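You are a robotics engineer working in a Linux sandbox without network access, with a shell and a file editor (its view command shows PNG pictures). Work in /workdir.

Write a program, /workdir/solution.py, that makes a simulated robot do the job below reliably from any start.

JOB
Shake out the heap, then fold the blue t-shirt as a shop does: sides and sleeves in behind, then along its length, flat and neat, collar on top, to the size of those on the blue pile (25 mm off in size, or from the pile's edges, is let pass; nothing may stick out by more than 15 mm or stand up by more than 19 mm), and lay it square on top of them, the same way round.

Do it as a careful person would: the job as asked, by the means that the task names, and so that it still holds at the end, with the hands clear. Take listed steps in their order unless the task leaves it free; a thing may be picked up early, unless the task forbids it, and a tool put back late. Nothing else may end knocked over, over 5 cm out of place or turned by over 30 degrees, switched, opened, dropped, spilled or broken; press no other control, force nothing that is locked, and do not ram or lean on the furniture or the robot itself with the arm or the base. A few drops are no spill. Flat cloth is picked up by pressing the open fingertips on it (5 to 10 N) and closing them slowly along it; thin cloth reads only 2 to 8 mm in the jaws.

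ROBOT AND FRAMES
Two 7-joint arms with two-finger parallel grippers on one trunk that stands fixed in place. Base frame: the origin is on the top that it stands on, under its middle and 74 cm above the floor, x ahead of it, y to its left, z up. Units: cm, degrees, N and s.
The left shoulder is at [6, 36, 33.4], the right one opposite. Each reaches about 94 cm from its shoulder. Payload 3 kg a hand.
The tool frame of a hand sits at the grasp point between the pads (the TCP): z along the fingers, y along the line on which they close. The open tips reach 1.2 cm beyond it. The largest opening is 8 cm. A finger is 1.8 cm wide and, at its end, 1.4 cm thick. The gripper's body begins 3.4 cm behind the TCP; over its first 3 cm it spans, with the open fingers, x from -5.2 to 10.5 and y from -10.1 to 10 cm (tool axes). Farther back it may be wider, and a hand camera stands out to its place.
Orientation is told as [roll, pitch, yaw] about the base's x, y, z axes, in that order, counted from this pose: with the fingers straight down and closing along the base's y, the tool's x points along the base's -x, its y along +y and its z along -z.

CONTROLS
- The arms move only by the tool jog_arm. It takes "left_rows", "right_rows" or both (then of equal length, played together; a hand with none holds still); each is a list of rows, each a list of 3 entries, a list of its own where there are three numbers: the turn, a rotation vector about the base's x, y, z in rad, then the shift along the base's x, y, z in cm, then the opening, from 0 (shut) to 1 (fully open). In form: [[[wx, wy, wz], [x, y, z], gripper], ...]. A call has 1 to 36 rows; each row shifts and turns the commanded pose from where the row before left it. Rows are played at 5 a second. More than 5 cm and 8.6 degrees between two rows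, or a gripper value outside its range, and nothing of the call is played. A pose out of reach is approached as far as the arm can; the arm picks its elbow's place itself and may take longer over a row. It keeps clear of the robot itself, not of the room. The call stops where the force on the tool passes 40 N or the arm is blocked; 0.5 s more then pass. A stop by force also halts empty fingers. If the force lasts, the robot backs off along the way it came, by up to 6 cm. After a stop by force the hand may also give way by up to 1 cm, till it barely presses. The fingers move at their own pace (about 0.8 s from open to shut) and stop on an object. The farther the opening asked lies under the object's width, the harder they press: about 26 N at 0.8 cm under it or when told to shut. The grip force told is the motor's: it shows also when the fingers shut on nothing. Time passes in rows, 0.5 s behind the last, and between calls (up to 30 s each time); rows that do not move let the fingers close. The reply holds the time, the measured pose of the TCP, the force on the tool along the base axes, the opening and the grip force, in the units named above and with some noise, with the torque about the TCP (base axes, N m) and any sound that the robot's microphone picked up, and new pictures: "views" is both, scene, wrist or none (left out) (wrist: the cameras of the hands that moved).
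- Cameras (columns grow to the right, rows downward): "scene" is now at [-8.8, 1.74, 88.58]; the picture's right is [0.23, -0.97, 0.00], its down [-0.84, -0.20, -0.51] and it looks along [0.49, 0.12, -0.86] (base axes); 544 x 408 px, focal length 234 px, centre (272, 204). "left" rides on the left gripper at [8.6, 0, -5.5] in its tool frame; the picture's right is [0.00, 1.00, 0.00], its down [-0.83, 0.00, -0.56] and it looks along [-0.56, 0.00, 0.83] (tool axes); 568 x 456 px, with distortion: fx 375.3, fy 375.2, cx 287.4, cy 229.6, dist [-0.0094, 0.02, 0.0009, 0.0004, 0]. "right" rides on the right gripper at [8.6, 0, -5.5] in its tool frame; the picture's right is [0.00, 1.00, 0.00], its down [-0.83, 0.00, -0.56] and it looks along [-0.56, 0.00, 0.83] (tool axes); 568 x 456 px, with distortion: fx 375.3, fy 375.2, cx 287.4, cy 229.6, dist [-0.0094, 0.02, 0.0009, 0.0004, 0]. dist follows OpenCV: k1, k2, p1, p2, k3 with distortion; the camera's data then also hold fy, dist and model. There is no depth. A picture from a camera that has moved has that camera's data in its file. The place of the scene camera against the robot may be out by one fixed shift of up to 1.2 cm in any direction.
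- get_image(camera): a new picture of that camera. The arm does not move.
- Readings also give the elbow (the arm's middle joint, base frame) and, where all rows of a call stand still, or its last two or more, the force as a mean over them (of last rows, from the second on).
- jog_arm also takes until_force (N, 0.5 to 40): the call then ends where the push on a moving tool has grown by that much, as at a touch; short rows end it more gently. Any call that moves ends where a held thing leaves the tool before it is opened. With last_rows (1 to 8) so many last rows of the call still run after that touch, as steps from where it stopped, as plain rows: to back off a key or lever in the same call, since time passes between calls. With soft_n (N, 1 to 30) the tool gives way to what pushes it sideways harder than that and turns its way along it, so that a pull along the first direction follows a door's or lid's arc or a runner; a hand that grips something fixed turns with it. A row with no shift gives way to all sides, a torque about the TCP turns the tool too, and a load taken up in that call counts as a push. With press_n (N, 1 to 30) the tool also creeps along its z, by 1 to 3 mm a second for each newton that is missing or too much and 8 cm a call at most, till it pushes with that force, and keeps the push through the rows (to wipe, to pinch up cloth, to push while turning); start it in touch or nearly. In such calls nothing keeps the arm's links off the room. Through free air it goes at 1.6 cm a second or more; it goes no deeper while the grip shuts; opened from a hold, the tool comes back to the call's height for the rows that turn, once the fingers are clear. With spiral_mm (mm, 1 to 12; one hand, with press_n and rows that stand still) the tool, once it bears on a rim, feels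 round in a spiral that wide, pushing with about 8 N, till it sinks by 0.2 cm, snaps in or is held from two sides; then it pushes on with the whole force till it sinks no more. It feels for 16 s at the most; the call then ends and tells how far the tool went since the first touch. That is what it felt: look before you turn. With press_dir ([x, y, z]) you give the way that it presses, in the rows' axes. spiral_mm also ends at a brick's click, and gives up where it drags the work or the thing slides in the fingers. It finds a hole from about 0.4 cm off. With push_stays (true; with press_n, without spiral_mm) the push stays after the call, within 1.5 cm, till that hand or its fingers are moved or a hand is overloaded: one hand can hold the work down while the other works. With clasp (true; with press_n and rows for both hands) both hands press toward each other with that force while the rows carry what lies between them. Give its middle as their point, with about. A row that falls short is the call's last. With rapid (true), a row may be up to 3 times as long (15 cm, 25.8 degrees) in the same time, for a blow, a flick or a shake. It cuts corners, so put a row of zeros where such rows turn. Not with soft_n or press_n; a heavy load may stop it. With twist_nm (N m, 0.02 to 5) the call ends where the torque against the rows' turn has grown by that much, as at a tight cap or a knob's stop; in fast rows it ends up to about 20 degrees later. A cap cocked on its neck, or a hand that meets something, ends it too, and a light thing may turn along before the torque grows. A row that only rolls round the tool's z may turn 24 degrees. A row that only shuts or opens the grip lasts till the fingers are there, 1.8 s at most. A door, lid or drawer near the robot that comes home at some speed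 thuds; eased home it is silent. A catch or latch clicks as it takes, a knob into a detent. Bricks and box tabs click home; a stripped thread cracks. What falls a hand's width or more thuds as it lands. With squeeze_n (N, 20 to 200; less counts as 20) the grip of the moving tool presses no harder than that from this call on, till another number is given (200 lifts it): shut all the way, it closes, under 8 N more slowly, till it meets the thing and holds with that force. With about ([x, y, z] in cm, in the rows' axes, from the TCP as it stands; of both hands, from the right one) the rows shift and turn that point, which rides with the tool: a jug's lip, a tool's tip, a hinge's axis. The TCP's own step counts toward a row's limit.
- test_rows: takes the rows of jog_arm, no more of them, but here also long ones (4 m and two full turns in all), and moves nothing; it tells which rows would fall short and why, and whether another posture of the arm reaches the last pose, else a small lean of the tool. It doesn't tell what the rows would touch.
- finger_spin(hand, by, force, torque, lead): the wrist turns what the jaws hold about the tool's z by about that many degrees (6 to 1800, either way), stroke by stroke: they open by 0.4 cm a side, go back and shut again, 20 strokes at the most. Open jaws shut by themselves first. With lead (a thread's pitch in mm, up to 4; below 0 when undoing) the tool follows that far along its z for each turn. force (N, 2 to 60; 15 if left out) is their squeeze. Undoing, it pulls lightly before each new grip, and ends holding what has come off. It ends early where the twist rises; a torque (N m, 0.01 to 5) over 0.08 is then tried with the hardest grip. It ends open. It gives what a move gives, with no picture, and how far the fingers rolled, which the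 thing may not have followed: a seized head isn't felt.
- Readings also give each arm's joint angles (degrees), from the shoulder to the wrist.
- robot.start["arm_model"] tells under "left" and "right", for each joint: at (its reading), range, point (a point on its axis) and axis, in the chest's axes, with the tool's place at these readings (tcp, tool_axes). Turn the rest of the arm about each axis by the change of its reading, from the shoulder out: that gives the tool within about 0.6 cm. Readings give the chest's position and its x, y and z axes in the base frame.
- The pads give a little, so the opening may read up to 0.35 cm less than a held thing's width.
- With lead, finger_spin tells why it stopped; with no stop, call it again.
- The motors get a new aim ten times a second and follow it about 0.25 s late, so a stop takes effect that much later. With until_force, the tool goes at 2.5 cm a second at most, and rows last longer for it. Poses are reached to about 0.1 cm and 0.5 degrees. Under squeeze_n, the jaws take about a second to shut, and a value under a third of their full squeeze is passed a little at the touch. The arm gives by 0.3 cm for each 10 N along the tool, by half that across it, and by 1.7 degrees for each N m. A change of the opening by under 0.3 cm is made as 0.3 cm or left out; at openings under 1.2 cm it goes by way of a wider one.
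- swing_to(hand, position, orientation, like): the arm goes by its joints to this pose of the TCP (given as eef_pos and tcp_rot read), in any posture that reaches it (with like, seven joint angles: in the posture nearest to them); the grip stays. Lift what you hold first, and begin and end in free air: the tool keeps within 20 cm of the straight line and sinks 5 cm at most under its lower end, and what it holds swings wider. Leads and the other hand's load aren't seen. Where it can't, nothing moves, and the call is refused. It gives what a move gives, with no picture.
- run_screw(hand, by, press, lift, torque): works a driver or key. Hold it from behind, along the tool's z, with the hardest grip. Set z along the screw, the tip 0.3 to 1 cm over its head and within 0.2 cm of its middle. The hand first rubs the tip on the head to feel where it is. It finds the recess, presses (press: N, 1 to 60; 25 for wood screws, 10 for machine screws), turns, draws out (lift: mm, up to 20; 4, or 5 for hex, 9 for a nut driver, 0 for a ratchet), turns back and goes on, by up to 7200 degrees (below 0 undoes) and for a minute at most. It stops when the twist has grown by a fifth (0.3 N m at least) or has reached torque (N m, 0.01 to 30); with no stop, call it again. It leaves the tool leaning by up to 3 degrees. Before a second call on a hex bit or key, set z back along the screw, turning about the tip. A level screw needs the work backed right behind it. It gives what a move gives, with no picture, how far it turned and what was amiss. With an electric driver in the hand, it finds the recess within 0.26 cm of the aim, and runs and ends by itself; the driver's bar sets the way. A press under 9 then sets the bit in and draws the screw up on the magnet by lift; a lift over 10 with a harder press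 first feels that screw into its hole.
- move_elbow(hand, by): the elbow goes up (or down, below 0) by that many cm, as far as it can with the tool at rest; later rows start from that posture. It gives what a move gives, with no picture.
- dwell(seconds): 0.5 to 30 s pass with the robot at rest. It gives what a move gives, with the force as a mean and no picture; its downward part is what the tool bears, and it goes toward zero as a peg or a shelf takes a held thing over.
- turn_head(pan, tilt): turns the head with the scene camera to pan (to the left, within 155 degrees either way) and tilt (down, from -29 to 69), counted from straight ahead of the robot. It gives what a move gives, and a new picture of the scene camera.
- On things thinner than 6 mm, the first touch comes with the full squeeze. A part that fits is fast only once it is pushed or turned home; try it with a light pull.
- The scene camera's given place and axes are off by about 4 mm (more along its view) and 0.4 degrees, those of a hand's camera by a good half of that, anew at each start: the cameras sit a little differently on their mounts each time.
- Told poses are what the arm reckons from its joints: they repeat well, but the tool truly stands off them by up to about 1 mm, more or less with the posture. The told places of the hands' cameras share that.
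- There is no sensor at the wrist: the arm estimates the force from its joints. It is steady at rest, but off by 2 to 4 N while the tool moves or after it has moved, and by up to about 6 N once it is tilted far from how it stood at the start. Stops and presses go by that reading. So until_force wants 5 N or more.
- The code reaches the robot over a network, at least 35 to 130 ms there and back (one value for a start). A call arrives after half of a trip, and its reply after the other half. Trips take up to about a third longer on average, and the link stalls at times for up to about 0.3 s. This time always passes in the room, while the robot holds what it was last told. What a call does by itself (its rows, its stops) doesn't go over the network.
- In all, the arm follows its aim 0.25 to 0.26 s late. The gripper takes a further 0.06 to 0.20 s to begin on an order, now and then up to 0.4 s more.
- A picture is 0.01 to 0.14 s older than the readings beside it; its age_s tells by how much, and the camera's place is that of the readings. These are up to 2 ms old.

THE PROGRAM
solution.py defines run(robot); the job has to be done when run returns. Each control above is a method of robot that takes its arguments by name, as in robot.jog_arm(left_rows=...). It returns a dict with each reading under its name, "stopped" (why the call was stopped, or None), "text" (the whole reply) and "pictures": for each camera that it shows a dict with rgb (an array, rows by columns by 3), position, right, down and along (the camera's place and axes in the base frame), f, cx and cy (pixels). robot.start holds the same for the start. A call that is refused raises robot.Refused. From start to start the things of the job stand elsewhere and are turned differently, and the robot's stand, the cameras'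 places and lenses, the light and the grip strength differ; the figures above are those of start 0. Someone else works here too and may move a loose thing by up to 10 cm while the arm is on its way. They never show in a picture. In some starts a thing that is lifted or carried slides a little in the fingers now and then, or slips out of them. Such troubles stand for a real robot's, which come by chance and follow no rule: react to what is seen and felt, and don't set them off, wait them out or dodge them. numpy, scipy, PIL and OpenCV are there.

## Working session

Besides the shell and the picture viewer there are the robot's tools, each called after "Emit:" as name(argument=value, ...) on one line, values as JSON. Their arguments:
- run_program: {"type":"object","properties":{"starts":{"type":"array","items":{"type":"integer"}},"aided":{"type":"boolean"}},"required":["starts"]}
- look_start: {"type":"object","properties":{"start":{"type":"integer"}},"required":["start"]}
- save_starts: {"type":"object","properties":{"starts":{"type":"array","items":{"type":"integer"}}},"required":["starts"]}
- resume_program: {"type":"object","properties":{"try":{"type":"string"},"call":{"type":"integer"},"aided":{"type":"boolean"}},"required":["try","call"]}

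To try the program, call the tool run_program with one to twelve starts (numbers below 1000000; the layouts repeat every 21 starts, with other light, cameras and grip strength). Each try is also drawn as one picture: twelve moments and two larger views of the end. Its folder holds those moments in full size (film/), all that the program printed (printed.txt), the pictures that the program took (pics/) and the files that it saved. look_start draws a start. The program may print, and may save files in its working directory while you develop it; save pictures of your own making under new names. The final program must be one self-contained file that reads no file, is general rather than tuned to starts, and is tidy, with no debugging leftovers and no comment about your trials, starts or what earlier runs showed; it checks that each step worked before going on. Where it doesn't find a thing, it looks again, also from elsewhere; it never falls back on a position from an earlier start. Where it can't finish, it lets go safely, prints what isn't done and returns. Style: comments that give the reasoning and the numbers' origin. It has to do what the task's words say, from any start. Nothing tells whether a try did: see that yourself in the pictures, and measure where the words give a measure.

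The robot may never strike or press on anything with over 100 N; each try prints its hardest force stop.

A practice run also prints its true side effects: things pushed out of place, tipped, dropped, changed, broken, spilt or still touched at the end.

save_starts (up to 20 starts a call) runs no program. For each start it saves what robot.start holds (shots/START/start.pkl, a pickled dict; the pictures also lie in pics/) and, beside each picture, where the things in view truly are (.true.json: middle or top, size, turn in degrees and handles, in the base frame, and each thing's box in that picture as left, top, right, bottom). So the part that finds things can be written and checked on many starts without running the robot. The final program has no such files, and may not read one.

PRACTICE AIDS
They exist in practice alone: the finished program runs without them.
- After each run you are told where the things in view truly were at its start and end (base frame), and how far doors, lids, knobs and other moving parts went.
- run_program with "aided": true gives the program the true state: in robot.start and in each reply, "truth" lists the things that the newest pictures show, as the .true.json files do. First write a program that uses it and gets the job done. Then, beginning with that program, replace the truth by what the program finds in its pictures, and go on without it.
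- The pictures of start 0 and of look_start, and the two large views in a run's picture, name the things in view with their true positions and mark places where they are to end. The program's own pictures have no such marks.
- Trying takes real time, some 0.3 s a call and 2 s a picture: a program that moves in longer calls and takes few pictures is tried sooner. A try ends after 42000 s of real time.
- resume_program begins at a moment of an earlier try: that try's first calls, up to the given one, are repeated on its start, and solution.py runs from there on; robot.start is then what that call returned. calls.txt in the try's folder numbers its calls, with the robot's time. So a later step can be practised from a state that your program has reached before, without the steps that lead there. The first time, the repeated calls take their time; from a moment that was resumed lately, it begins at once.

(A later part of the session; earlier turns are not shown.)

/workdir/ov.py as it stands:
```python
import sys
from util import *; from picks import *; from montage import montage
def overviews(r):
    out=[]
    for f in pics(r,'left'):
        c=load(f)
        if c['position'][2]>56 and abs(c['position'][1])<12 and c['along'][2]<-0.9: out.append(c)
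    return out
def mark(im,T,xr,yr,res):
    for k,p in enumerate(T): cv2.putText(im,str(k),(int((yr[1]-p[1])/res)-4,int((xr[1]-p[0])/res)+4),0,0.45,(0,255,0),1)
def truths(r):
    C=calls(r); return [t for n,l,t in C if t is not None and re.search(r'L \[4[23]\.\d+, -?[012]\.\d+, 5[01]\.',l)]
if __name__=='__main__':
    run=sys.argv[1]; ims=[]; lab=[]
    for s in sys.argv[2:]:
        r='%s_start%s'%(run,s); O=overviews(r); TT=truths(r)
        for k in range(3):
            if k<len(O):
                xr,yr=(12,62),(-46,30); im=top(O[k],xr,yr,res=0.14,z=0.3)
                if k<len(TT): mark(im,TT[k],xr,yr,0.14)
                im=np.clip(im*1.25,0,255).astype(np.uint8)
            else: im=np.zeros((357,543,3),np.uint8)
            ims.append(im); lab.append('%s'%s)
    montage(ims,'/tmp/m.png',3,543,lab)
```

```bash
cd /workdir; ./lg 018_start0 230 | grep -v "pic " | awk '/== fold_length/{p=1} p' | head -150
```

```text
== fold_length Rect(40.7 -23.3 a=90.3 34.3x25.3)
39 jog_arm t=126.2 real=2 L [29.54,7.79,23.97] [0,5,180] 6.76 F [1.1,1.0,0.6] R [51.54,-20.08,24.03] [0,-20,-180] 6.76 F [0.6,1.9,-1.5] 
   truth [[47.0,24.5,0.2],[29.7,25.9,0.1],[49.6,-19.7,0.1],[39.9,-28.1,0.5]] [36.1,-38.0,0.2] 0.49 2.9
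40 jog_arm t=127.2 real=1 L [29.66,-6.19,16.05] [0,5,-179] 6.76 F [-0.5,3.3,0.5] R [51.65,-6.0,16.06] [0,-20,-180] 6.76 F [-0.8,2.2,-0.4] 
   truth [[47.0,24.5,0.2],[29.7,25.9,0.1],[49.6,-19.7,0.1],[39.9,-28.1,0.5]] [36.1,-38.0,0.2] 0.49 2.9
== pinch {'left': (array([29.6,-6.2, 1.4]),array([[ 1. , 0. , 0.1],
       [ 0. ,-1. , 0. ],
       [ 0.1, 0. ,-1. ]])),'right': (array([51.7,-6. , 1.4]),array([[ 0.9, 0. ,-0.3],
       [ 0. ,-1. ,-0. ],
       [-0.3,-0. ,-0.9]]))} 0.85
41 jog_arm t=128.2 real=1 L [29.59,-6.12,8.45] [0,5,-180] 6.76 F [0.1,0.8,2.6] R [51.69,-6.1,8.63] [0,-20,180] 6.76 F [-0.9,2.0,0.5] 
   truth [[47.0,24.5,0.2],[29.7,25.9,0.1],[49.6,-19.7,0.1],[39.9,-28.1,0.5]] [36.1,-38.0,0.2] 0.49 2.9
42 jog_arm t=137.7 real=156 L [29.64,-6.2,1.67] [0,5,-180] 0.67 F [1.8,0.7,6.6] R [51.75,-5.93,1.92] [0,-20,-179] 0.67 F [-0.2,2.9,7.7] 
   truth [[47.4,21.2,0.2],[30.5,23.8,0.2],[50.0,-16.9,0.1],[40.4,-25.6,0.5]] [37.0,-35.6,0.2] 0.46 3.6
--> pinch None [('left',array([29.6,-6.2, 1.7]),0.67,6.6),('right',array([51.8,-5.9, 1.9]),0.67,7.7)]
43 jog_arm t=139.8 real=43 L [29.21,-28.15,23.79] [30,5,-178] 0.64 F [0.4,2.0,-1.1] R [52.09,-28.18,23.61] [0,-20,180] 0.64 F [-0.1,3.1,-2.5] 
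   truth [[48.0,-17.5,0.2],[31.2,-14.4,0.2],[47.6,-26.1,2.2],[39.0,-28.4,1.6]] [36.9,-37.7,0.2] 0.19 25.1
44 jog_arm t=142.2 real=49 L [29.2,-8.54,3.04] [15,5,-179] 0.64 F [0.2,1.4,1.6] R [52.28,-8.37,3.1] [16,-20,178] 0.64 F [-0.1,3.3,0.9] 
   truth [[48.1,-17.3,0.2],[31.2,-14.4,0.1],[47.6,-22.2,2.0],[40.1,-24.0,0.6]] [37.0,-33.7,0.2] 0.24 4.9
45 jog_arm t=148.5 real=138 L [29.08,-7.61,14.95] [15,5,-179] 4.03 F [0.0,0.9,-0.4] R [52.21,-7.46,15.07] [16,-20,178] 4.03 F [-0.2,3.4,-1.9] 
   truth [[48.1,-17.3,0.2],[31.2,-14.4,0.1],[47.6,-22.3,2.0],[40.1,-24.0,0.6]] [37.0,-33.7,0.2] 0.25 5.5
46 jog_arm t=150.4 real=1 L [29.06,6.38,22.97] [15,5,-179] 8.0 F [1.7,0.4,-0.2] R [52.2,-21.48,23.01] [16,-20,178] 8.0 F [0.3,3.1,-1.1] 
   truth [[48.1,-17.3,0.2],[31.2,-14.4,0.1],[47.6,-22.3,2.0],[40.1,-24.0,0.6]] [37.0,-33.7,0.2] 0.25 5.5
47 jog_arm t=153.0 real=2 L [48.02,30.01,40.03] [-5,8,-30] 8.0 F [-0.6,0.1,-0.3] R [50.03,-37.92,26.02] [10,0,90] 8.0 F [-0.7,1.6,-2.0] 
   truth [[48.1,-17.3,0.2],[31.2,-14.4,0.1],[47.6,-22.3,2.0],[40.1,-24.0,0.6]] [37.0,-33.7,0.2] 0.25 5.5
== see_packet Rect(40.7 -23.3 a=90.3 34.3x25.3)
48 swing_to t=155.2 real=1 L [48.03,29.97,40.02] [-5,8,-30] 8.0 F [-0.1,2.1,1.4] R [50.03,-37.92,26.03] [10,0,90] 8.0 F [-0.3,1.6,-1.9] 
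   truth [[48.1,-17.3,0.2],[31.2,-14.4,0.1],[47.6,-22.3,2.0],[40.1,-24.0,0.6]] [37.0,-33.7,0.2] 0.25 5.5
49 jog_arm t=156.8 real=2 L [49.65,-11.36,45.01] [-14,21,-6] 8.0 F [-1.3,2.7,-0.1] R [50.01,-38.01,26.06] [10,0,90] 8.0 F [-1.2,1.7,-2.5] 
   truth [[48.1,-17.3,0.2],[31.2,-14.4,0.1],[47.6,-22.3,2.0],[40.1,-24.0,0.6]] [37.0,-33.7,0.2] 0.25 5.5
--> see_packet Rect(41.3 -19.7 a=93.1 31.3x26.8) top_z 5.5
== fetch_pile Rect(41.3 -19.7 a=93.1 31.3x26.8)
== see_pile 4.7
50 jog_arm t=159.8 real=3 L [44.39,59.91,45.0] [0,34,0] 8.0 F [0.3,1.4,0.7] R [49.94,-38.14,25.98] [10,0,90] 8.0 F [-0.8,2.5,-0.2] 
   truth [[48.1,-17.3,0.2],[31.2,-14.4,0.1],[47.6,-22.3,2.0],[40.1,-24.0,0.6]] [37.0,-33.7,0.2] 0.25 5.5
--> see_pile None (Rect(34.9 59.7 a=0.8 35.2x27.5),[('folde',[35.1,60.3,3.7],92.0),('folde',[34.5,59.8,1.7],89.0)])
== push Rect(45.0 24.0 a=18.0 35.2x27.5) -90
51 jog_arm t=161.9 real=1 L [32.13,78.0,17.02] [-1,38,88] 8.0 F [0.0,1.5,-1.7] R [49.94,-38.12,25.97] [10,0,90] 8.0 F [-0.8,2.6,0.4] 
   truth [[48.1,-17.3,0.2],[31.2,-14.4,0.1],[47.6,-22.3,2.0],[40.1,-24.0,0.6]] [37.0,-33.7,0.2] 0.25 5.5
52 jog_arm t=163.7 real=1 L [31.98,78.1,8.97] [-1,38,89] 8.0 F [-0.4,0.6,0.4] R [49.92,-38.16,25.97] [10,0,90] 8.0 F [-0.5,1.9,0.2] 
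   truth [[48.1,-17.3,0.2],[31.2,-14.4,0.1],[47.6,-22.3,2.0],[40.1,-24.0,0.6]] [37.0,-33.7,0.2] 0.25 5.5
53 jog_arm t=167.1 real=2 L [32.05,77.92,1.72] [-2,38,88] 8.0 F [-0.8,0.9,2.5] R [49.92,-38.16,25.97] [10,0,90] 8.0 F [-0.6,2.0,0.2] 
   truth [[48.1,-17.3,0.2],[31.2,-14.4,0.1],[47.6,-22.3,2.0],[40.1,-24.0,0.6]] [37.0,-33.7,0.2] 0.25 5.5
54 jog_arm t=174.1 real=12 L [37.62,38.28,1.75] [-2,38,105] 8.0 F [-3.2,5.3,2.8] R [49.92,-38.15,25.97] [10,0,90] 8.0 F [-0.5,1.9,0.1] 
   truth [[48.1,-17.3,0.2],[31.2,-14.4,0.1],[47.6,-22.3,2.0],[40.1,-24.0,0.6]] [37.0,-33.7,0.2] 0.25 5.5
55 jog_arm t=176.5 real=2 L [43.0,41.45,16.89] [-2,38,105] 8.0 F [0.0,0.7,-0.1] R [49.92,-38.16,25.98] [10,0,90] 8.0 F [-1.0,2.3,0.1] 
   truth [[48.1,-17.3,0.2],[31.2,-14.4,0.1],[47.6,-22.3,2.0],[40.1,-24.0,0.6]] [37.0,-33.7,0.2] 0.25 5.5
== see_pile 4.7
56 jog_arm t=179.4 real=3 L [54.07,24.05,44.97] [0,34,0] 8.0 F [0.8,1.7,0.0] R [50.08,-37.88,25.97] [10,0,90] 8.0 F [-1.2,2.3,-0.9] 
   truth [[48.1,-17.3,0.2],[31.2,-14.4,0.1],[47.6,-22.3,2.0],[40.1,-24.0,0.6]] [37.0,-33.7,0.2] 0.25 5.5
--> see_pile None (Rect(44.6 24.2 a=18.8 35.2x27.5),[('folde',[44.8,24.6,3.7],110.0),('folde',[44.8,24.5,1.7],107.0)])
== push Rect(35.3 34.9 a=88.0 35.2x27.5) 90
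57 jog_arm t=181.3 real=1 L [58.48,9.53,16.99] [-2,38,-74] 8.0 F [-0.3,4.4,1.4] R [50.08,-37.87,25.97] [10,0,90] 8.0 F [-1.4,1.5,-0.7] 
   truth [[48.1,-17.3,0.2],[31.2,-14.4,0.1],[47.6,-22.3,2.0],[40.1,-24.0,0.6]] [37.0,-33.7,0.2] 0.25 5.5
58 jog_arm t=182.3 real=1 L [58.44,9.61,8.99] [-1,38,-74] 8.0 F [1.4,3.4,3.6] R [50.01,-37.78,25.96] [10,0,90] 8.0 F [-1.9,1.3,-0.7] 
   truth [[48.1,-17.3,0.2],[31.2,-14.4,0.1],[47.6,-22.3,2.0],[40.1,-24.0,0.6]] [37.0,-33.7,0.2] 0.25 5.5
59 jog_arm t=185.8 real=2 L [58.39,9.64,1.74] [-1,38,-74] 8.0 F [-0.9,4.4,3.6] R [50.01,-37.79,25.96] [10,0,90] 8.0 F [-1.8,1.3,-0.7] 
   truth [[48.1,-17.3,0.2],[31.2,-14.4,0.1],[47.6,-22.3,2.0],[40.1,-24.0,0.6]] [37.0,-33.7,0.2] 0.25 5.5
60 jog_arm t=191.6 real=9 L [51.53,42.77,1.74] [-1,38,-5] 7.97 F [2.3,0.2,4.6] R [50.01,-37.78,25.96] [10,0,90] 8.0 F [-1.8,1.4,-0.7] 
   truth [[48.1,-17.3,0.2],[31.2,-14.4,0.1],[47.6,-22.3,2.0],[40.1,-24.0,0.6]] [37.0,-33.7,0.2] 0.25 5.5
61 jog_arm t=193.1 real=1 L [54.85,42.7,16.96] [-2,38,-5] 8.0 F [0.6,2.9,1.3] R [50.01,-37.78,25.96] [10,0,90] 8.0 F [-1.9,1.3,-0.5] 
   truth [[48.1,-17.3,0.2],[31.2,-14.4,0.1],[47.6,-22.3,2.0],[40.1,-24.0,0.6]] [37.0,-33.7,0.2] 0.25 5.5
== see_pile 4.7
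62 jog_arm t=194.5 real=2 L [44.28,34.84,44.98] [0,34,0] 8.0 F [0.9,3.6,1.6] R [50.03,-38.04,26.06] [10,0,90] 8.0 F [-0.5,1.2,0.0] 
   truth [[48.1,-17.3,0.2],[31.2,-14.4,0.1],[47.6,-22.3,2.0],[40.1,-24.0,0.6]] [37.0,-33.7,0.2] 0.25 5.5
--> see_pile None (Rect(32.4 37.5 a=76.8 35.2x27.5),[('folde',[32.9,38.1,3.7],168.0),('folde',[33.5,37.7,1.7],165.0)])
== push Rect(39.0 22.5 a=90.0 35.2x27.5) 180
63 jog_arm t=196.5 real=2 L [31.2,60.22,17.05] [-2,38,74] 8.0 F [-1.3,0.6,0.0] R [50.05,-37.99,26.05] [10,0,90] 8.0 F [-0.8,1.5,-1.6] 
   truth [[48.1,-17.3,0.2],[31.2,-14.4,0.1],[47.6,-22.3,2.0],[40.1,-24.0,0.6]] [37.0,-33.7,0.2] 0.25 5.5
64 jog_arm t=197.7 real=1 L [31.11,60.04,9.0] [-1,38,74] 8.0 F [-1.6,0.9,0.5] R [50.05,-38.01,26.04] [10,0,90] 8.0 F [-0.7,1.4,-1.9] 
   truth [[48.1,-17.3,0.2],[31.2,-14.4,0.1],[47.6,-22.3,2.0],[40.1,-24.0,0.6]] [37.0,-33.7,0.2] 0.25 5.5
65 jog_arm t=201.1 real=2 L [31.08,60.12,1.66] [-1,38,74] 8.0 F [1.2,2.5,1.2] R [50.05,-38.0,26.04] [10,0,90] 8.0 F [-0.7,1.4,-1.9] 
   truth [[48.1,-17.3,0.2],[31.2,-14.4,0.1],[47.6,-22.3,2.0],[40.1,-24.0,0.6]] [37.0,-33.7,0.2] 0.25 5.5
66 jog_arm t=204.5 real=6 L [27.9,42.25,1.79] [-1,38,88] 8.0 F [0.7,3.7,2.3] R [50.05,-38.0,26.05] [10,0,90] 8.0 F [-0.8,1.4,-1.8] 
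   truth [[48.1,-17.3,0.2],[31.2,-14.4,0.1],[47.6,-22.3,2.0],[40.1,-24.0,0.6]] [37.0,-33.7,0.2] 0.25 5.5
67 jog_arm t=206.3 real=2 L [43.04,45.63,17.01] [-2,38,87] 8.0 F [-2.0,1.1,-0.7] R [50.05,-38.0,26.03] [10,0,90] 8.0 F [-0.6,0.9,-1.5] 
   truth [[48.1,-17.3,0.2],[31.2,-14.4,0.1],[47.6,-22.3,2.0],[40.1,-24.0,0.6]] [37.0,-33.7,0.2] 0.25 5.5
== see_pile 4.7
68 jog_arm t=208.3 real=2 L [43.24,23.17,44.98] [0,34,0] 8.0 F [1.1,2.6,1.9] R [49.94,-38.0,26.06] [10,0,90] 8.0 F [-0.6,1.9,-1.7] 
   truth [[48.1,-17.3,0.2],[31.2,-14.4,0.1],[47.6,-22.3,2.0],[40.1,-24.0,0.6]] [37.0,-33.7,0.2] 0.25 5.5
--> see_pile None (Rect(33.6 21.0 a=87.7 35.2x27.5),[('folde',[33.9,21.4,3.7],179.0),('folde',[34.0,20.9,1.7],176.0)])
== see_packet Rect(40.7 -23.3 a=90.3 34.3x25.3)
69 jog_arm t=210.6 real=2 L [49.75,-11.27,44.98] [-15,22,-7] 8.0 F [0.6,2.1,1.1] R [50.06,-38.1,25.95] [10,0,90] 8.0 F [0.4,2.6,-0.4] 
   truth [[48.1,-17.3,0.2],[31.2,-14.4,0.1],[47.6,-22.3,2.0],[40.1,-24.0,0.6]] [37.0,-33.7,0.2] 0.25 5.5
--> see_packet Rect(41.5 -19.6 a=94.0 31.2x26.8) top_z 5.5
== draw_onto_pile Rect(41.5 -19.6 a=94.0 31.2x26.8)
70 jog_arm t=213.8 real=2 L [52.41,8.7,23.97] [0,-12,-176] 5.19 F [0.4,0.5,0.0] R [28.77,-21.14,24.08] [13,-17,-177] 5.19 F [0.6,1.5,-1.2] 
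   truth [[48.1,-17.3,0.2],[31.2,-14.4,0.1],[47.6,-22.3,2.0],[40.1,-24.0,0.6]] [37.0,-33.7,0.2] 0.25 5.5
71 swing_to t=215.9 real=1 L [52.42,8.7,23.91] [0,-12,-176] 5.19 F [-0.8,2.1,-0.6] R [28.79,-21.17,24.08] [13,-17,-178] 5.19 F [0.6,1.5,-1.3] 
   truth [[48.1,-17.3,0.2],[31.2,-14.4,0.1],[47.6,-22.3,2.0],[40.1,-24.0,0.6]] [37.0,-33.7,0.2] 0.25 5.5
72 jog_arm t=217.6 real=1 L [52.33,-5.31,16.09] [0,-12,-176] 5.19 F [2.0,1.3,0.8] R [28.78,-6.93,15.94] [0,5,-176] 5.19 F [-0.3,3.0,-1.8] 
   truth [[48.1,-17.3,0.2],[31.2,-14.4,0.1],[47.6,-22.3,2.0],[40.1,-24.0,0.6]] [37.0,-33.7,0.2] 0.25 5.5
== pinch {'left': (array([52.3,-5.3, 1.6]),array([[ 1. , 0.1,-0.2],
       [ 0.1,-1. ,-0. ],
       [-0.2, 0. ,-1. ]])),'right': (array([28.8,-7. , 1.6]),array([[ 1. , 0.1, 0.1],
       [ 0.1,-1. , 0. ],
       [ 0.1, 0. ,-1. ]]))} 0.65
73 jog_arm t=219.6 real=1 L [52.34,-5.44,8.68] [0,-12,-176] 5.19 F [-0.5,2.8,2.6] R [28.74,-6.99,8.67] [0,5,-176] 5.19 F [-0.2,3.4,-1.1] 
   truth [[48.1,-17.3,0.2],[31.2,-14.4,0.1],[47.6,-22.3,2.0],[40.1,-24.0,0.6]] [37.0,-33.7,0.2] 0.25 5.5
74 jog_arm t=228.6 real=225 L [52.36,-5.37,2.11] [0,-12,-176] 0.81 F [-0.8,2.1,8.5] R [28.84,-6.96,2.04] [0,5,-176] 0.78 F [1.3,1.4,12.1] 
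   truth [[48.0,-16.9,0.1],[31.2,-14.1,0.1],[47.9,-21.7,2.2],[40.2,-23.6,0.8]] [37.0,-33.0,0.2] 0.24 4.8
--> pinch None [('left',array([52.4,-5.4, 2.1]),0.81,8.5),('right',array([28.8,-7. , 2. ]),0.78,12.1)]
75 jog_arm t=230.2 real=34 L [44.98,0.65,16.57] [0,-12,178] 0.7 F [-0.9,0.3,-0.6] R [20.35,1.4,16.66] [0,5,178] 0.75 F [3.0,2.1,-1.4] 
   truth [[40.1,-3.6,0.2],[22.5,-1.4,0.1],[39.3,-8.5,1.7],[32.1,-11.2,0.5]] [28.6,-21.5,0.2] 0.2 18.3
76 jog_arm t=233.6 real=77 L [46.4,34.42,7.84] [-15,-12,180] 0.7 F [-0.9,0.3,2.0] R [21.88,33.62,9.37] [-13,5,177] 0.72 F [2.5,1.7,-3.1] 
   truth [[39.8,10.1,5.5],[23.1,6.5,5.8],[40.8,16.9,5.7],[32.2,12.3,6.0]] [28.5,3.3,4.8] 0.28 10.8
77 jog_arm t=235.7 real=48 L [46.39,34.73,8.83] [-15,-12,180] 4.0 F [1.5,1.8,0.5] R [21.77,33.95,10.44] [-13,5,177] 4.03 F [2.0,1.4,-3.8] stopped in row 4 (left hand): the arm was blocked (arm near the other arm); the commanded po
   truth [[39.8,10.1,5.5],[23.1,6.5,5.8],[40.8,16.9,5.7],[32.2,12.2,5.9]] [28.5,3.3,4.8] 0.3 8.7
PRINT Attempt 1 failed: stopped in row 4 (left hand): the arm was blocked (arm near the other arm); the commanded pose is now the measured one
== withdraw
78 jog_arm t=236.5 real=17 L [46.42,34.72,8.79] [-15,-12,180] 4.0 F [1.6,2.0,0.6] R [21.78,33.84,10.19] [-13,5,177] 4.03 F [2.4,1.7,-4.4] 
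   truth [[39.8,10.1,5.5],[23.1,6.5,5.8],[40.8,16.9,5.7],[32.2,12.2,5.9]] [28.5,3.3,4.8] 0.3 8.7
79 jog_arm t=237.7 real=28 L [46.42,34.73,8.79] [-15,-12,180] 8.0 F [1.9,2.4,0.8] R [21.78,33.84,10.18] [-13,5,177] 8.0 F [2.4,1.6,-4.3] 
   truth [[39.8,10.1,5.5],[23.1,6.5,5.8],[40.8,16.9,5.7],[32.2,12.2,5.9]] [28.5,3.3,4.8] 0.3 8.8
80 jog_arm t=239.3 real=22 L [46.34,34.74,21.98] [-15,-12,180] 8.0 F [-0.2,1.4,1.4] R [21.85,33.76,22.0] [-13,5,177] 8.0 F [0.2,1.1,-1.5] 
   truth [[39.8,10.1,5.5],[23.1,6.5,5.8],[40.8,16.9,5.7],[32.2,12.2,5.9]] [28.5,3.3,4.8] 0.3 8.9
81 swing_to t=244.4 real=3 L [53.13,16.31,36.16] [0,0,0] 8.0 F [0.3,2.5,2.2] R [21.84,33.77,21.99] [-13,5,177] 8.0 F [0.3,1.1,-1.5] 
   truth [[39.8,10.1,5.5],[23.1,6.5,5.8],[40.8,16.9,5.7],[32.2,12.2,5.9]] [28.5,3.3,4.8] 0.3 8.9
82 swing_to t=248.1 real=2 L [53.12,16.3,36.15] [0,0,0] 8.0 F [0.4,2.4,2.3] R [50.37,-29.58,34.35] [0,0,0] 8.0 F [2.2,3.2,-1.4] 
   truth [[39.8,10.1,5.5],[23.1,6.5,5.8],[40.8,16.9,5.7],[32.2,12.2,5.9]] [28.5,3.3,4.8] 0.3 8.9
== clear_pile
83 jog_arm t=249.9 real=2 L [42.56,20.96,45.07] [0,34,0] 8.0 F [0.9,1.2,-0.1] R [49.98,-38.03,25.99] [10,0,90] 8.0 F [-0.3,2.4,0.2] 
   truth [[39.8,10.1,5.5],[23.1,6.5,5.8],[40.8,16.9,5.7],[32.2,12.2,5.9]] [28.5,3.3,4.8] 0.3 8.9
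84 jog_arm t=251.9 real=1 L [46.86,55.14,39.95] [0,0,-90] 8.0 F [0.2,0.9,1.3] R [33.03,9.11,22.04] [0,0,90] 8.0 F [1.4,2.6,-2.6] 
   truth [[39.8,10.1,5.5],[23.1,6.5,5.8],[40.8,16.9,5.7],[32.2,12.2,5.9]] [28.5,3.3,4.8] 0.3 8.9
85 jog_arm t=259.0 real=31 L [46.97,55.04,39.95] [0,0,-90] 8.0 F [-0.3,1.9,0.5] R [33.17,9.09,6.82] [0,0,90] 8.0 F [-0.1,2.9,1.7] stopped in row 33 (right hand): the force on the tool changed by as much as was asked; the commanded
   truth [[39.8,10.1,5.2],[23.2,6.5,5.9],[40.8,16.9,5.7],[32.2,12.2,5.8]] [28.5,3.2,4.8] 0.29 8.9
86 jog_arm t=263.4 real=92 L [46.97,55.04,39.95] [0,0,-90] 8.0 F [-0.5,1.8,0.5] R [33.11,8.98,6.71] [0,-1,90] 0.38 F [-0.4,3.6,0.4] 
   truth [[39.8,10.1,5.5],[23.3,6.5,6.1],[40.8,16.8,5.7],[32.9,12.2,5.9]] [30.3,3.2,4.9] 0.29 8.9
87 jog_arm t=270.2 real=86 L [46.97,55.04,39.93] [0,0,-90] 8.0 F [0.6,1.1,0.2] R [49.98,-38.01,26.02] [10,0,90] 8.0 F [0.2,2.1,-1.7] 
   truth [[41.2,-0.3,0.2],[23.1,-0.2,0.2],[36.2,-35.0,0.1],[43.2,-37.8,2.3]] [41.5,-36.5,4.7] 0.29 12.5
== see_pile 4.7
88 jog_arm t=272.2 real=10 L [42.54,20.97,45.01] [0,34,0] 8.0 F [0.0,3.0,1.0] R [49.97,-37.96,25.99] [10,0,90] 8.0 F [0.1,2.0,-1.1] 
   truth [[41.2,-0.3,0.2],[23.1,-0.2,0.2],[36.2,-35.0,0.1],[43.2,-37.8,2.3]] [41.5,-36.6,4.7] 0.29 12.5
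--> see_pile None (Rect(33.6 21.0 a=87.5 35.2x27.5),[('folde',[33.9,21.4,3.7],179.0),('folde',[34.0,20.9,1.7],176.0)])
== return_pile 4.7
== push Rect(45.1 60.0 a=88.0 35.2x27.5) 0
89 jog_arm t=275.2 real=2 L [28.48,-0.51,17.09] [-2,38,-95] 8.0 F [0.1,2.5,4.5] R [49.96,-37.94,25.98] [10,0,90] 8.0 F [0.9,1.5,-1.1] 
   truth [[41.2,-0.3,0.2],[23.1,-0.2,0.2],[36.2,-35.0,0.1],[43.2,-37.8,2.3]] [41.5,-36.6,4.7] 0.29 12.5
90 jog_arm t=276.3 real=1 L [28.36,-0.41,8.93] [-2,38,-95] 8.0 F [-0.1,2.3,2.2] R [49.96,-37.96,25.99] [10,0,90] 8.0 F [0.9,1.6,-0.8] 
   truth [[41.2,-0.3,0.2],[23.1,-0.2,0.2],[36.2,-35.0,0.1],[43.2,-37.8,2.3]] [41.5,-36.6,4.7] 0.29 12.5
91 jog_arm t=279.8 real=11 L [28.4,-0.54,1.85] [-1,38,-95] 8.0 F [0.8,4.6,5.8] R [49.95,-37.94,25.99] [10,0,90] 8.0 F [0.8,1.6,-0.7] 
   truth [[41.2,-0.3,0.2],[23.1,-0.2,0.1],[36.2,-35.0,0.1],[43.2,-37.8,2.3]] [41.5,-36.6,4.7] 0.29 12.5
92 jog_arm t=286.8 real=110 L [40.01,40.83,1.78] [-1,38,-95] 8.0 F [-1.4,-1.7,8.3] R [49.95,-37.94,25.99] [10,0,90] 8.0 F [0.7,1.6,-0.8] 
   truth [[51.9,36.9,0.2],[34.7,41.1,0.1],[33.8,4.0,0.1],[40.1,0.1,2.2]] [38.7,1.9,4.4] 0.28 12.1
93 jog_arm t=288.5 real=25 L [42.96,37.65,16.8] [-2,38,-94] 8.0 F [-0.4,3.2,0.9] R [49.95,-37.94,25.98] [10,0,90] 8.0 F [0.9,1.6,-0.8] 
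   truth [[51.8,36.8,0.2],[34.1,41.0,0.2],[33.8,4.0,0.1],[40.1,0.0,2.2]] [38.7,1.8,4.4] 0.28 12.0
== see_pile 4.7
94 jog_arm t=291.3 real=7 L [53.95,60.02,44.92] [0,34,0] 8.0 F [0.5,1.5,2.6] R [50.07,-38.0,25.99] [10,0,90] 8.0 F [0.7,2.8,-1.2] 
   truth [[51.8,36.8,0.2],[34.1,41.0,0.2],[33.8,4.0,0.1],[40.1,0.0,2.2]] [38.7,1.8,4.4] 0.28 12.0
```

```bash
cd /workdir; cat util.py; cat ov3.py; cat picks.py; cat stereo.py; ls runs/018_start0/pics | head -300 | grep png | tr '\n' ' '
```

```text
import numpy as np, cv2, json, pickle
def project(c,P):
    P=np.asarray(P,float)-np.asarray(c['position'])
    z=P@np.asarray(c['along']); z=np.where(z<1e-3,1e-3,z)
    x=P@np.asarray(c['right'])/z; y=P@np.asarray(c['down'])/z
    if 'dist' in c:
        k1,k2,p1,p2,k3=c['dist']; r2=np.minimum(x*x+y*y,2.0); g=1+k1*r2+k2*r2**2+k3*r2**3
        x,y=x*g+2*p1*x*y+p2*(r2+2*x*x),y*g+p1*(r2+2*y*y)+2*p2*x*y
    return np.stack([c['cx']+c['f']*x,c['cy']+c.get('fy',c['f'])*y],-1)
def top(c,xr=(-40,70),yr=(-70,110),res=0.2,z=0,grid=True):
    xs=np.arange(xr[1],xr[0],-res); ys=np.arange(yr[1],yr[0],-res)
    X,Y=np.meshgrid(xs,ys,indexing='ij')
    uv=project(c,np.stack([X,Y,X*0+z],-1)).astype(np.float32)
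    im=cv2.remap(np.ascontiguousarray(c['rgb'][...,::-1]),uv[...,0],uv[...,1],cv2.INTER_CUBIC)
    if grid:
        ov=im.copy()
        for x in range(-100,150,10):
            r=int(round((xr[1]-x)/res)); cv2.line(ov,(0,r),(im.shape[1],r),(0,255,255),1); cv2.putText(im,str(x),(2,r-2),0,0.4,(0,0,255),1);cv2.putText(ov,str(x),(2,r-2),0,0.4,(0,0,255),1)
        for y in range(-150,150,10):
            r=int(round((yr[1]-y)/res)); cv2.line(ov,(r,0),(r,im.shape[0]),(0,255,255),1); cv2.putText(im,str(y),(r+2,12),0,0.4,(0,0,255),1);cv2.putText(ov,str(y),(r+2,12),0,0.4,(0,0,255),1)
        im=cv2.addWeighted(im,0.75,ov,0.25,0)
    return im
def load(p):
    c=json.load(open(p[:-4]+'.json')); c['rgb']=cv2.imread(p)[...,::-1].copy(); return c
import sys
from ov import *
# lay + strip survey of the first attempt (skips the heap survey)
run=sys.argv[1]; ims=[]; lab=[]
for s in sys.argv[2:]:
    r='%s_start%s'%(run,s); O=overviews(r); TT=truths(r)
    for k in (1,2):
        if k<len(O):
            xr,yr=(12,62),(-46,30); im=top(O[k],xr,yr,res=0.16,z=0.3)
            if k<len(TT): mark(im,TT[k],xr,yr,0.16)
            im=np.clip(im*1.25,0,255).astype(np.uint8)
        else: im=np.zeros((313,475,3),np.uint8)
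        ims.append(im); lab.append('%s'%s)
montage(ims,'/tmp/m.png',4,475,lab)
import re,glob,json,sys
import numpy as np
def calls(run):
    """list of (n, line, truth or None)"""
    out=[]
    for l in open('runs/%s/log.txt'%run):
        m=re.match(r'(\d+) (\w+) t=',l)
        if m: out.append([int(m.group(1)),l,None])
        elif l.startswith('   truth') and out:
            a=re.findall(r'-?\d+\.\d+',l); out[-1][2]=np.array(a[:15],float).reshape(5,3)
    return out
def pics(run,cam): return sorted(glob.glob('runs/%s/pics/*_%s.png'%(run,cam)))
import sys
from util import *; from montage import montage
from scipy import ndimage as ndi
def plane(c,X,Y,z,g):
    uv=project(c,np.stack([X,Y,X*0+z],-1)).astype(np.float32)
    return cv2.remap(g,uv[...,0],uv[...,1],cv2.INTER_LINEAR)
def band(c):
    g=np.log(c['rgb'].astype(np.float32).sum(2)+20)
    d=cv2.GaussianBlur(g,(0,0),1.0)-cv2.GaussianBlur(g,(0,0),4)
    return np.tanh(d/0.02).astype(np.float32)
def heights(a,b,xr,yr,zs,res=0.15,win=1.0):
    X,Y=np.meshgrid(np.arange(xr[1],xr[0],-res),np.arange(yr[1],yr[0],-res),indexing='ij')
    ga,gb=band(a),band(b); S=lambda v:cv2.GaussianBlur(v,(0,0),win/res)
    best=None
    for dx in (-0.3,-0.15,0,0.15,0.3):
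        C=[]
        for z in zs:
            A,B=plane(a,X,Y,z,ga),plane(b,X+dx,Y,z,gb)
            C.append(S(A*B)/np.sqrt(S(A*A)*S(B*B)+1e-6))
        C=np.array(C); sc=C.max(0).mean()
        if best is None or sc>best[0]: best=(sc,dx,C)
    C=best[2]; return zs[C.argmax(0)],C.max(0),best[:2]
def show(a,b,xr,yr,z0=0):
    zs=np.arange(z0-1,z0+6.5,0.1); H,C,inf=heights(a,b,xr,yr,zs); print(inf)
    im=cv2.applyColorMap(np.clip((H-z0)/5*255,0,255).astype(np.uint8),cv2.COLORMAP_TURBO); im[C<0.3]=0
    for i in range(15,H.shape[0],22):
        for j in range(10,H.shape[1]-10,28):
            if C[i,j]>0.3: cv2.putText(im,'%d'%round((H[i,j]-z0)*10),(j-8,i+4),0,0.33,(255,255,255),1)
    return [np.clip(top(b,xr,yr,0.15,z0+1.5)*1.3,0,255).astype(np.uint8),im]
if __name__=='__main__':
    r='runs/015_start3/pics/%03d_left.png'
    ims=show(load(r%60),load(r%61),(22,58),(-45,15))+show(load(r%62),load(r%63),(22,58),(-25,35))+show(load(r%77),load(r%79),(22,58),(-10,50))
    montage(ims,'/tmp/m.png',2,800)
000_left.png 000_right.png 000_scene.png 001_scene.png 002_left.png 002_right.png 003_left.png 003_right.png 009_scene.png 010_scene.png 011_scene.png 012_left.png 012_right.png 013_scene.png 014_scene.png 015_scene.png 016_scene.png 017_scene.png 018_scene.png 019_scene.png 020_right.png 021_scene.png 022_scene.png 023_scene.png 024_scene.png 025_scene.png 026_scene.png 028_scene.png 030_left.png 030_right.png 034_scene.png 035_scene.png 036_scene.png 037_scene.png 039_left.png 039_right.png 040_left.png 042_left.png 046_scene.png 047_scene.png 048_scene.png 054_left.png 054_right.png 055_left.png 055_right.png 063_left.png 063_right.png 070_left.png 070_right.png 077_left.png 077_right.png 079_left.png 079_right.png 085_scene.png 086_scene.png 087_scene.png 095_left.png 095_right.png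 098_scene.png 100_left.png 100_right.png 107_left.png 107_right.png 120_left.png 120_right.png 121_left.png 121_right.png 131_left.png 131_right.png 140_left.png 140_right.png 150_left.png 150_right.png 160_left.png 160_right.png 170_left.png 170_right.png 180_left.png 180_right.png 
```

```bash
cd /workdir; cat ov.py; python3 ov3.py 018 0 2 4 5 7 11
```

```text
import sys
from util import *; from picks import *; from montage import montage
def overviews(r):
    out=[]
    for f in pics(r,'left'):
        c=load(f)
        if c['position'][2]>56 and abs(c['position'][1])<12 and c['along'][2]<-0.9: out.append(c)
    return out
def mark(im,T,xr,yr,res):
    for k,p in enumerate(T): cv2.putText(im,str(k),(int((yr[1]-p[1])/res)-4,int((xr[1]-p[0])/res)+4),0,0.45,(0,255,0),1)
def truths(r):
    C=calls(r); return [t for n,l,t in C if t is not None and re.search(r'L \[4[23]\.\d+, -?[012]\.\d+, 5[01]\.',l)]
if __name__=='__main__':
    run=sys.argv[1]; ims=[]; lab=[]
    for s in sys.argv[2:]:
        r='%s_start%s'%(run,s); O=overviews(r); TT=truths(r)
        for k in range(3):
            if k<len(O):
                xr,yr=(12,62),(-46,30); im=top(O[k],xr,yr,res=0.14,z=0.3)
                if k<len(TT): mark(im,TT[k],xr,yr,0.14)
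                im=np.clip(im*1.25,0,255).astype(np.uint8)
            else: im=np.zeros((357,543,3),np.uint8)
            ims.append(im); lab.append('%s'%s)
    montage(ims,'/tmp/m.png',3,543,lab)
```

View /tmp/m.png

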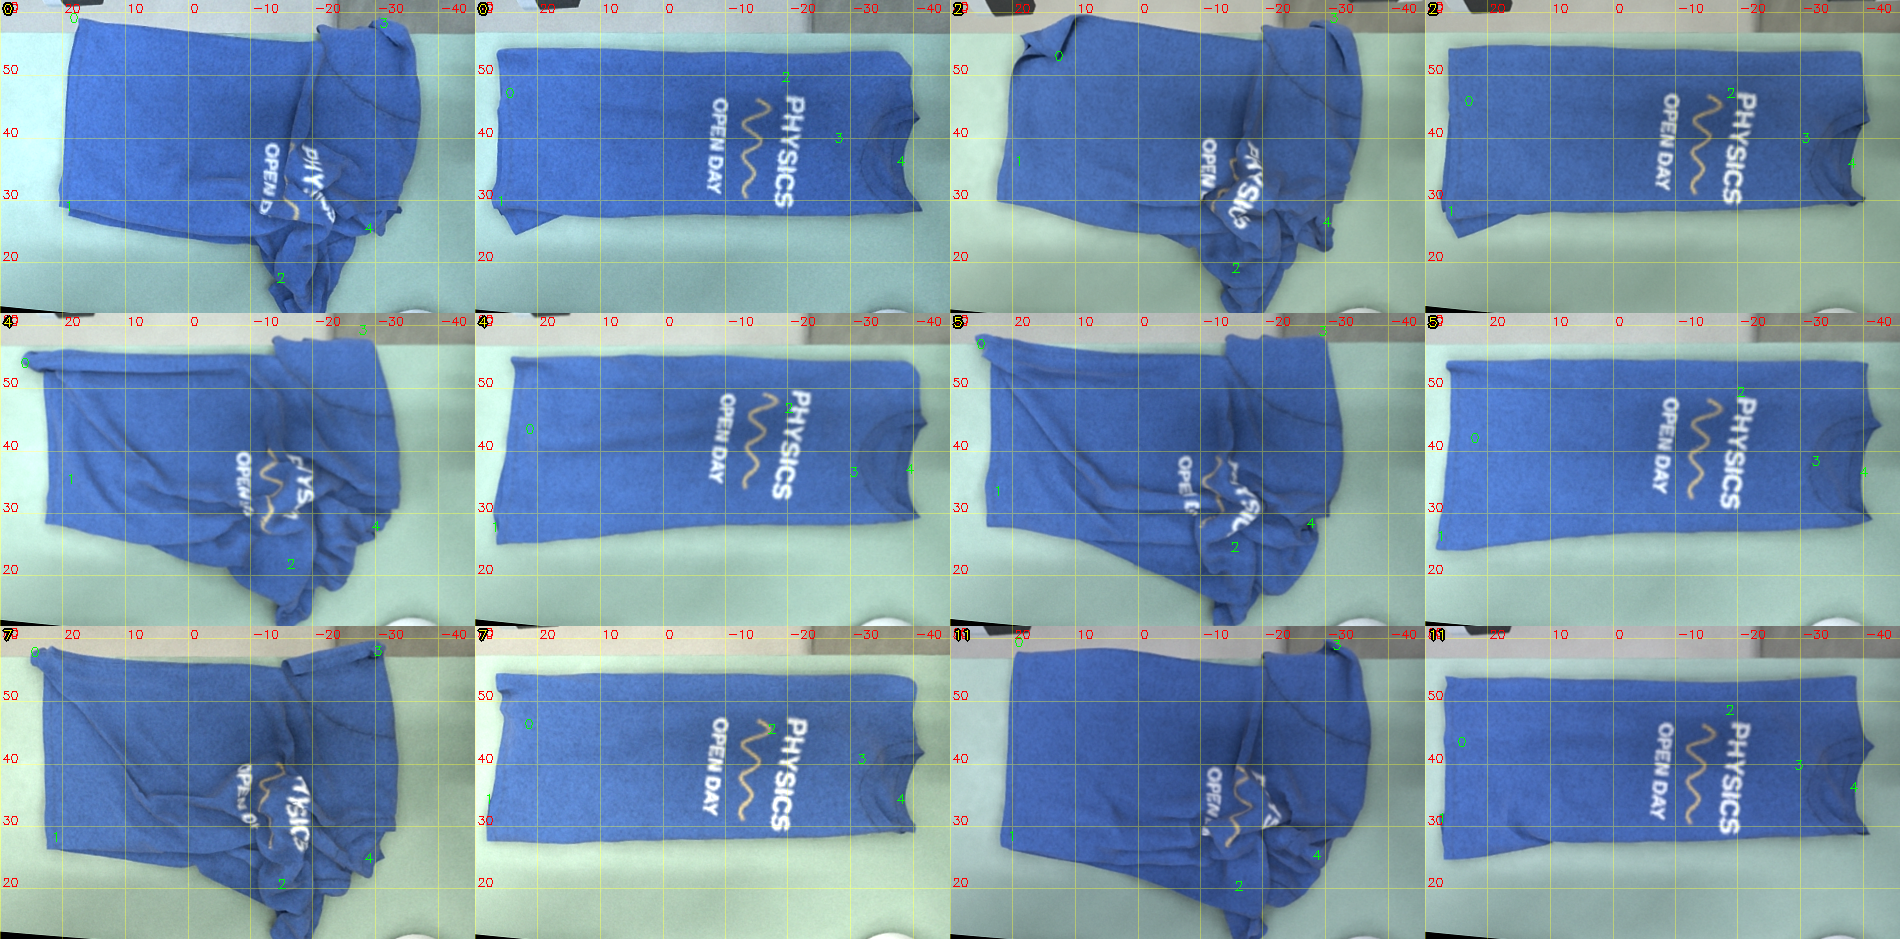

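```bash
cd /workdir; grep -n -A48 "^def fold_line" src_017/d_cloth.py | cut -c1-170; python3 ov3.py 017 0 2 4 7 8 10 11 3; cp /tmp/m.png /tmp/m17.png; python3 ov3.py 018 3 8 10 6 9 1
```

```text
199:def fold_line(bot):
200-    """The ends of the line on which the far side folds. The body is 48 wide and the pile 28, so at
201-    the hem the line runs 9.7 inside the side seam. The shoulder has no such edge and lies askew,
202-    drawn in by the sleeve: there the line passes 1.8 beyond the end of the print's lowest line."""
203-    points, lines = survey(bot, 0.3).shirt(bot.pile)
204-    if not lines:
205-        raise Failed('the print does not face up')
206-    hem = points[points[:, 0] > 38, 1].max(initial=-99)
207-    seam = np.median([extent(points, 1, hem - d)[1] for d in range(5, 18)])
208-    print_end = max(lines, key=lambda line: line[:, 1].max())[:, 0].max()
209-    bot.require(13 < seam - print_end < 19, 'the side was not laid flat')  # (48 - 15 of print) / 2
210-    x = {'left': seam - 9.7, 'right': print_end + 1.8}
211-    return {'left': np.array([x['left'], extent(points, 0, x['left'])[1]]),
212-            'right': np.array([x['right'], extent(points, 0, x['right'])[0]])}
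213-
214-
215-def fold_sides(bot):
216-    """Lift the shirt by the fold line: the far side and sleeve drop behind. Lower it toward the
217-    robot till just the folded width still hangs, so that the near side and sleeve lie face down,
218-    and lay the front over them."""
219-    opening = 0.58  # gathers 4.6 cm: enough to hold both layers, little enough for a sharp fold
220-    ends = fold_line(bot)
221-    spots = both(lambda h: ends[h] - [0, 1.6 * SIDE[h]])
222-    bot.move(**both(lambda h: ([*spots[h], 22], across(h), opening)), **FAST)
223-    pinch(bot, both(lambda h: ([*spots[h], 1.2], across(h))), opening)
224-
225-    width = bot.pile.width + 0.8  # the near fold's bend takes up the extra
226-    near, hanging = FAR_EDGE - width, width - (4 * opening - 1.2)  # the fold's top is inside the jaws
227-
228-    def way(span, *stations):
229-        return both(lambda h: [([x, -7 + SIDE[h] * span / 2, z], across(h, lean), 0) for x, z, lean in stations])
230-
231-    top = (near + 23, 52, -5)
232-    lay = [(near + 9, hanging + 11, -25), (near - 2, hanging, -40), (near + 4, hanging - 6, -40),
233-           (near + hanging - 6, 6, -30), (near + hanging, 2.4, -30)]
234-    bot.move(**way(np.linalg.norm(bot.pos('left') - bot.pos('right')), (42, 25, -10), top))
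235-    bot.prepare(**way(60, top, *lay))
236-    widen(bot, 64)  # the line is 66 long, less the two pinches: this draws it straight
237-    bot.move(**way(bot.pos('left')[1] - bot.pos('right')[1] - 0.7, *lay))
238-    bot.check_hold()
239-    release(bot, 0.35, [2.5, 0, 0.3], [5, 0, 1.5], [5, 0, 12])
240-
241-
242-def see_strip(bot):
243-    """Check the strip. Gives the half that is to lie on top, as a rectangle as wide as the strip
244-    is at the fold, and where the print begins in it."""
245-    points, lines = survey(bot, 1.0).shirt(bot.pile)
246-    pile = bot.pile
247-    ys = np.arange(points[:, 1].min() + 8, points[:, 1].max() - 3)
```

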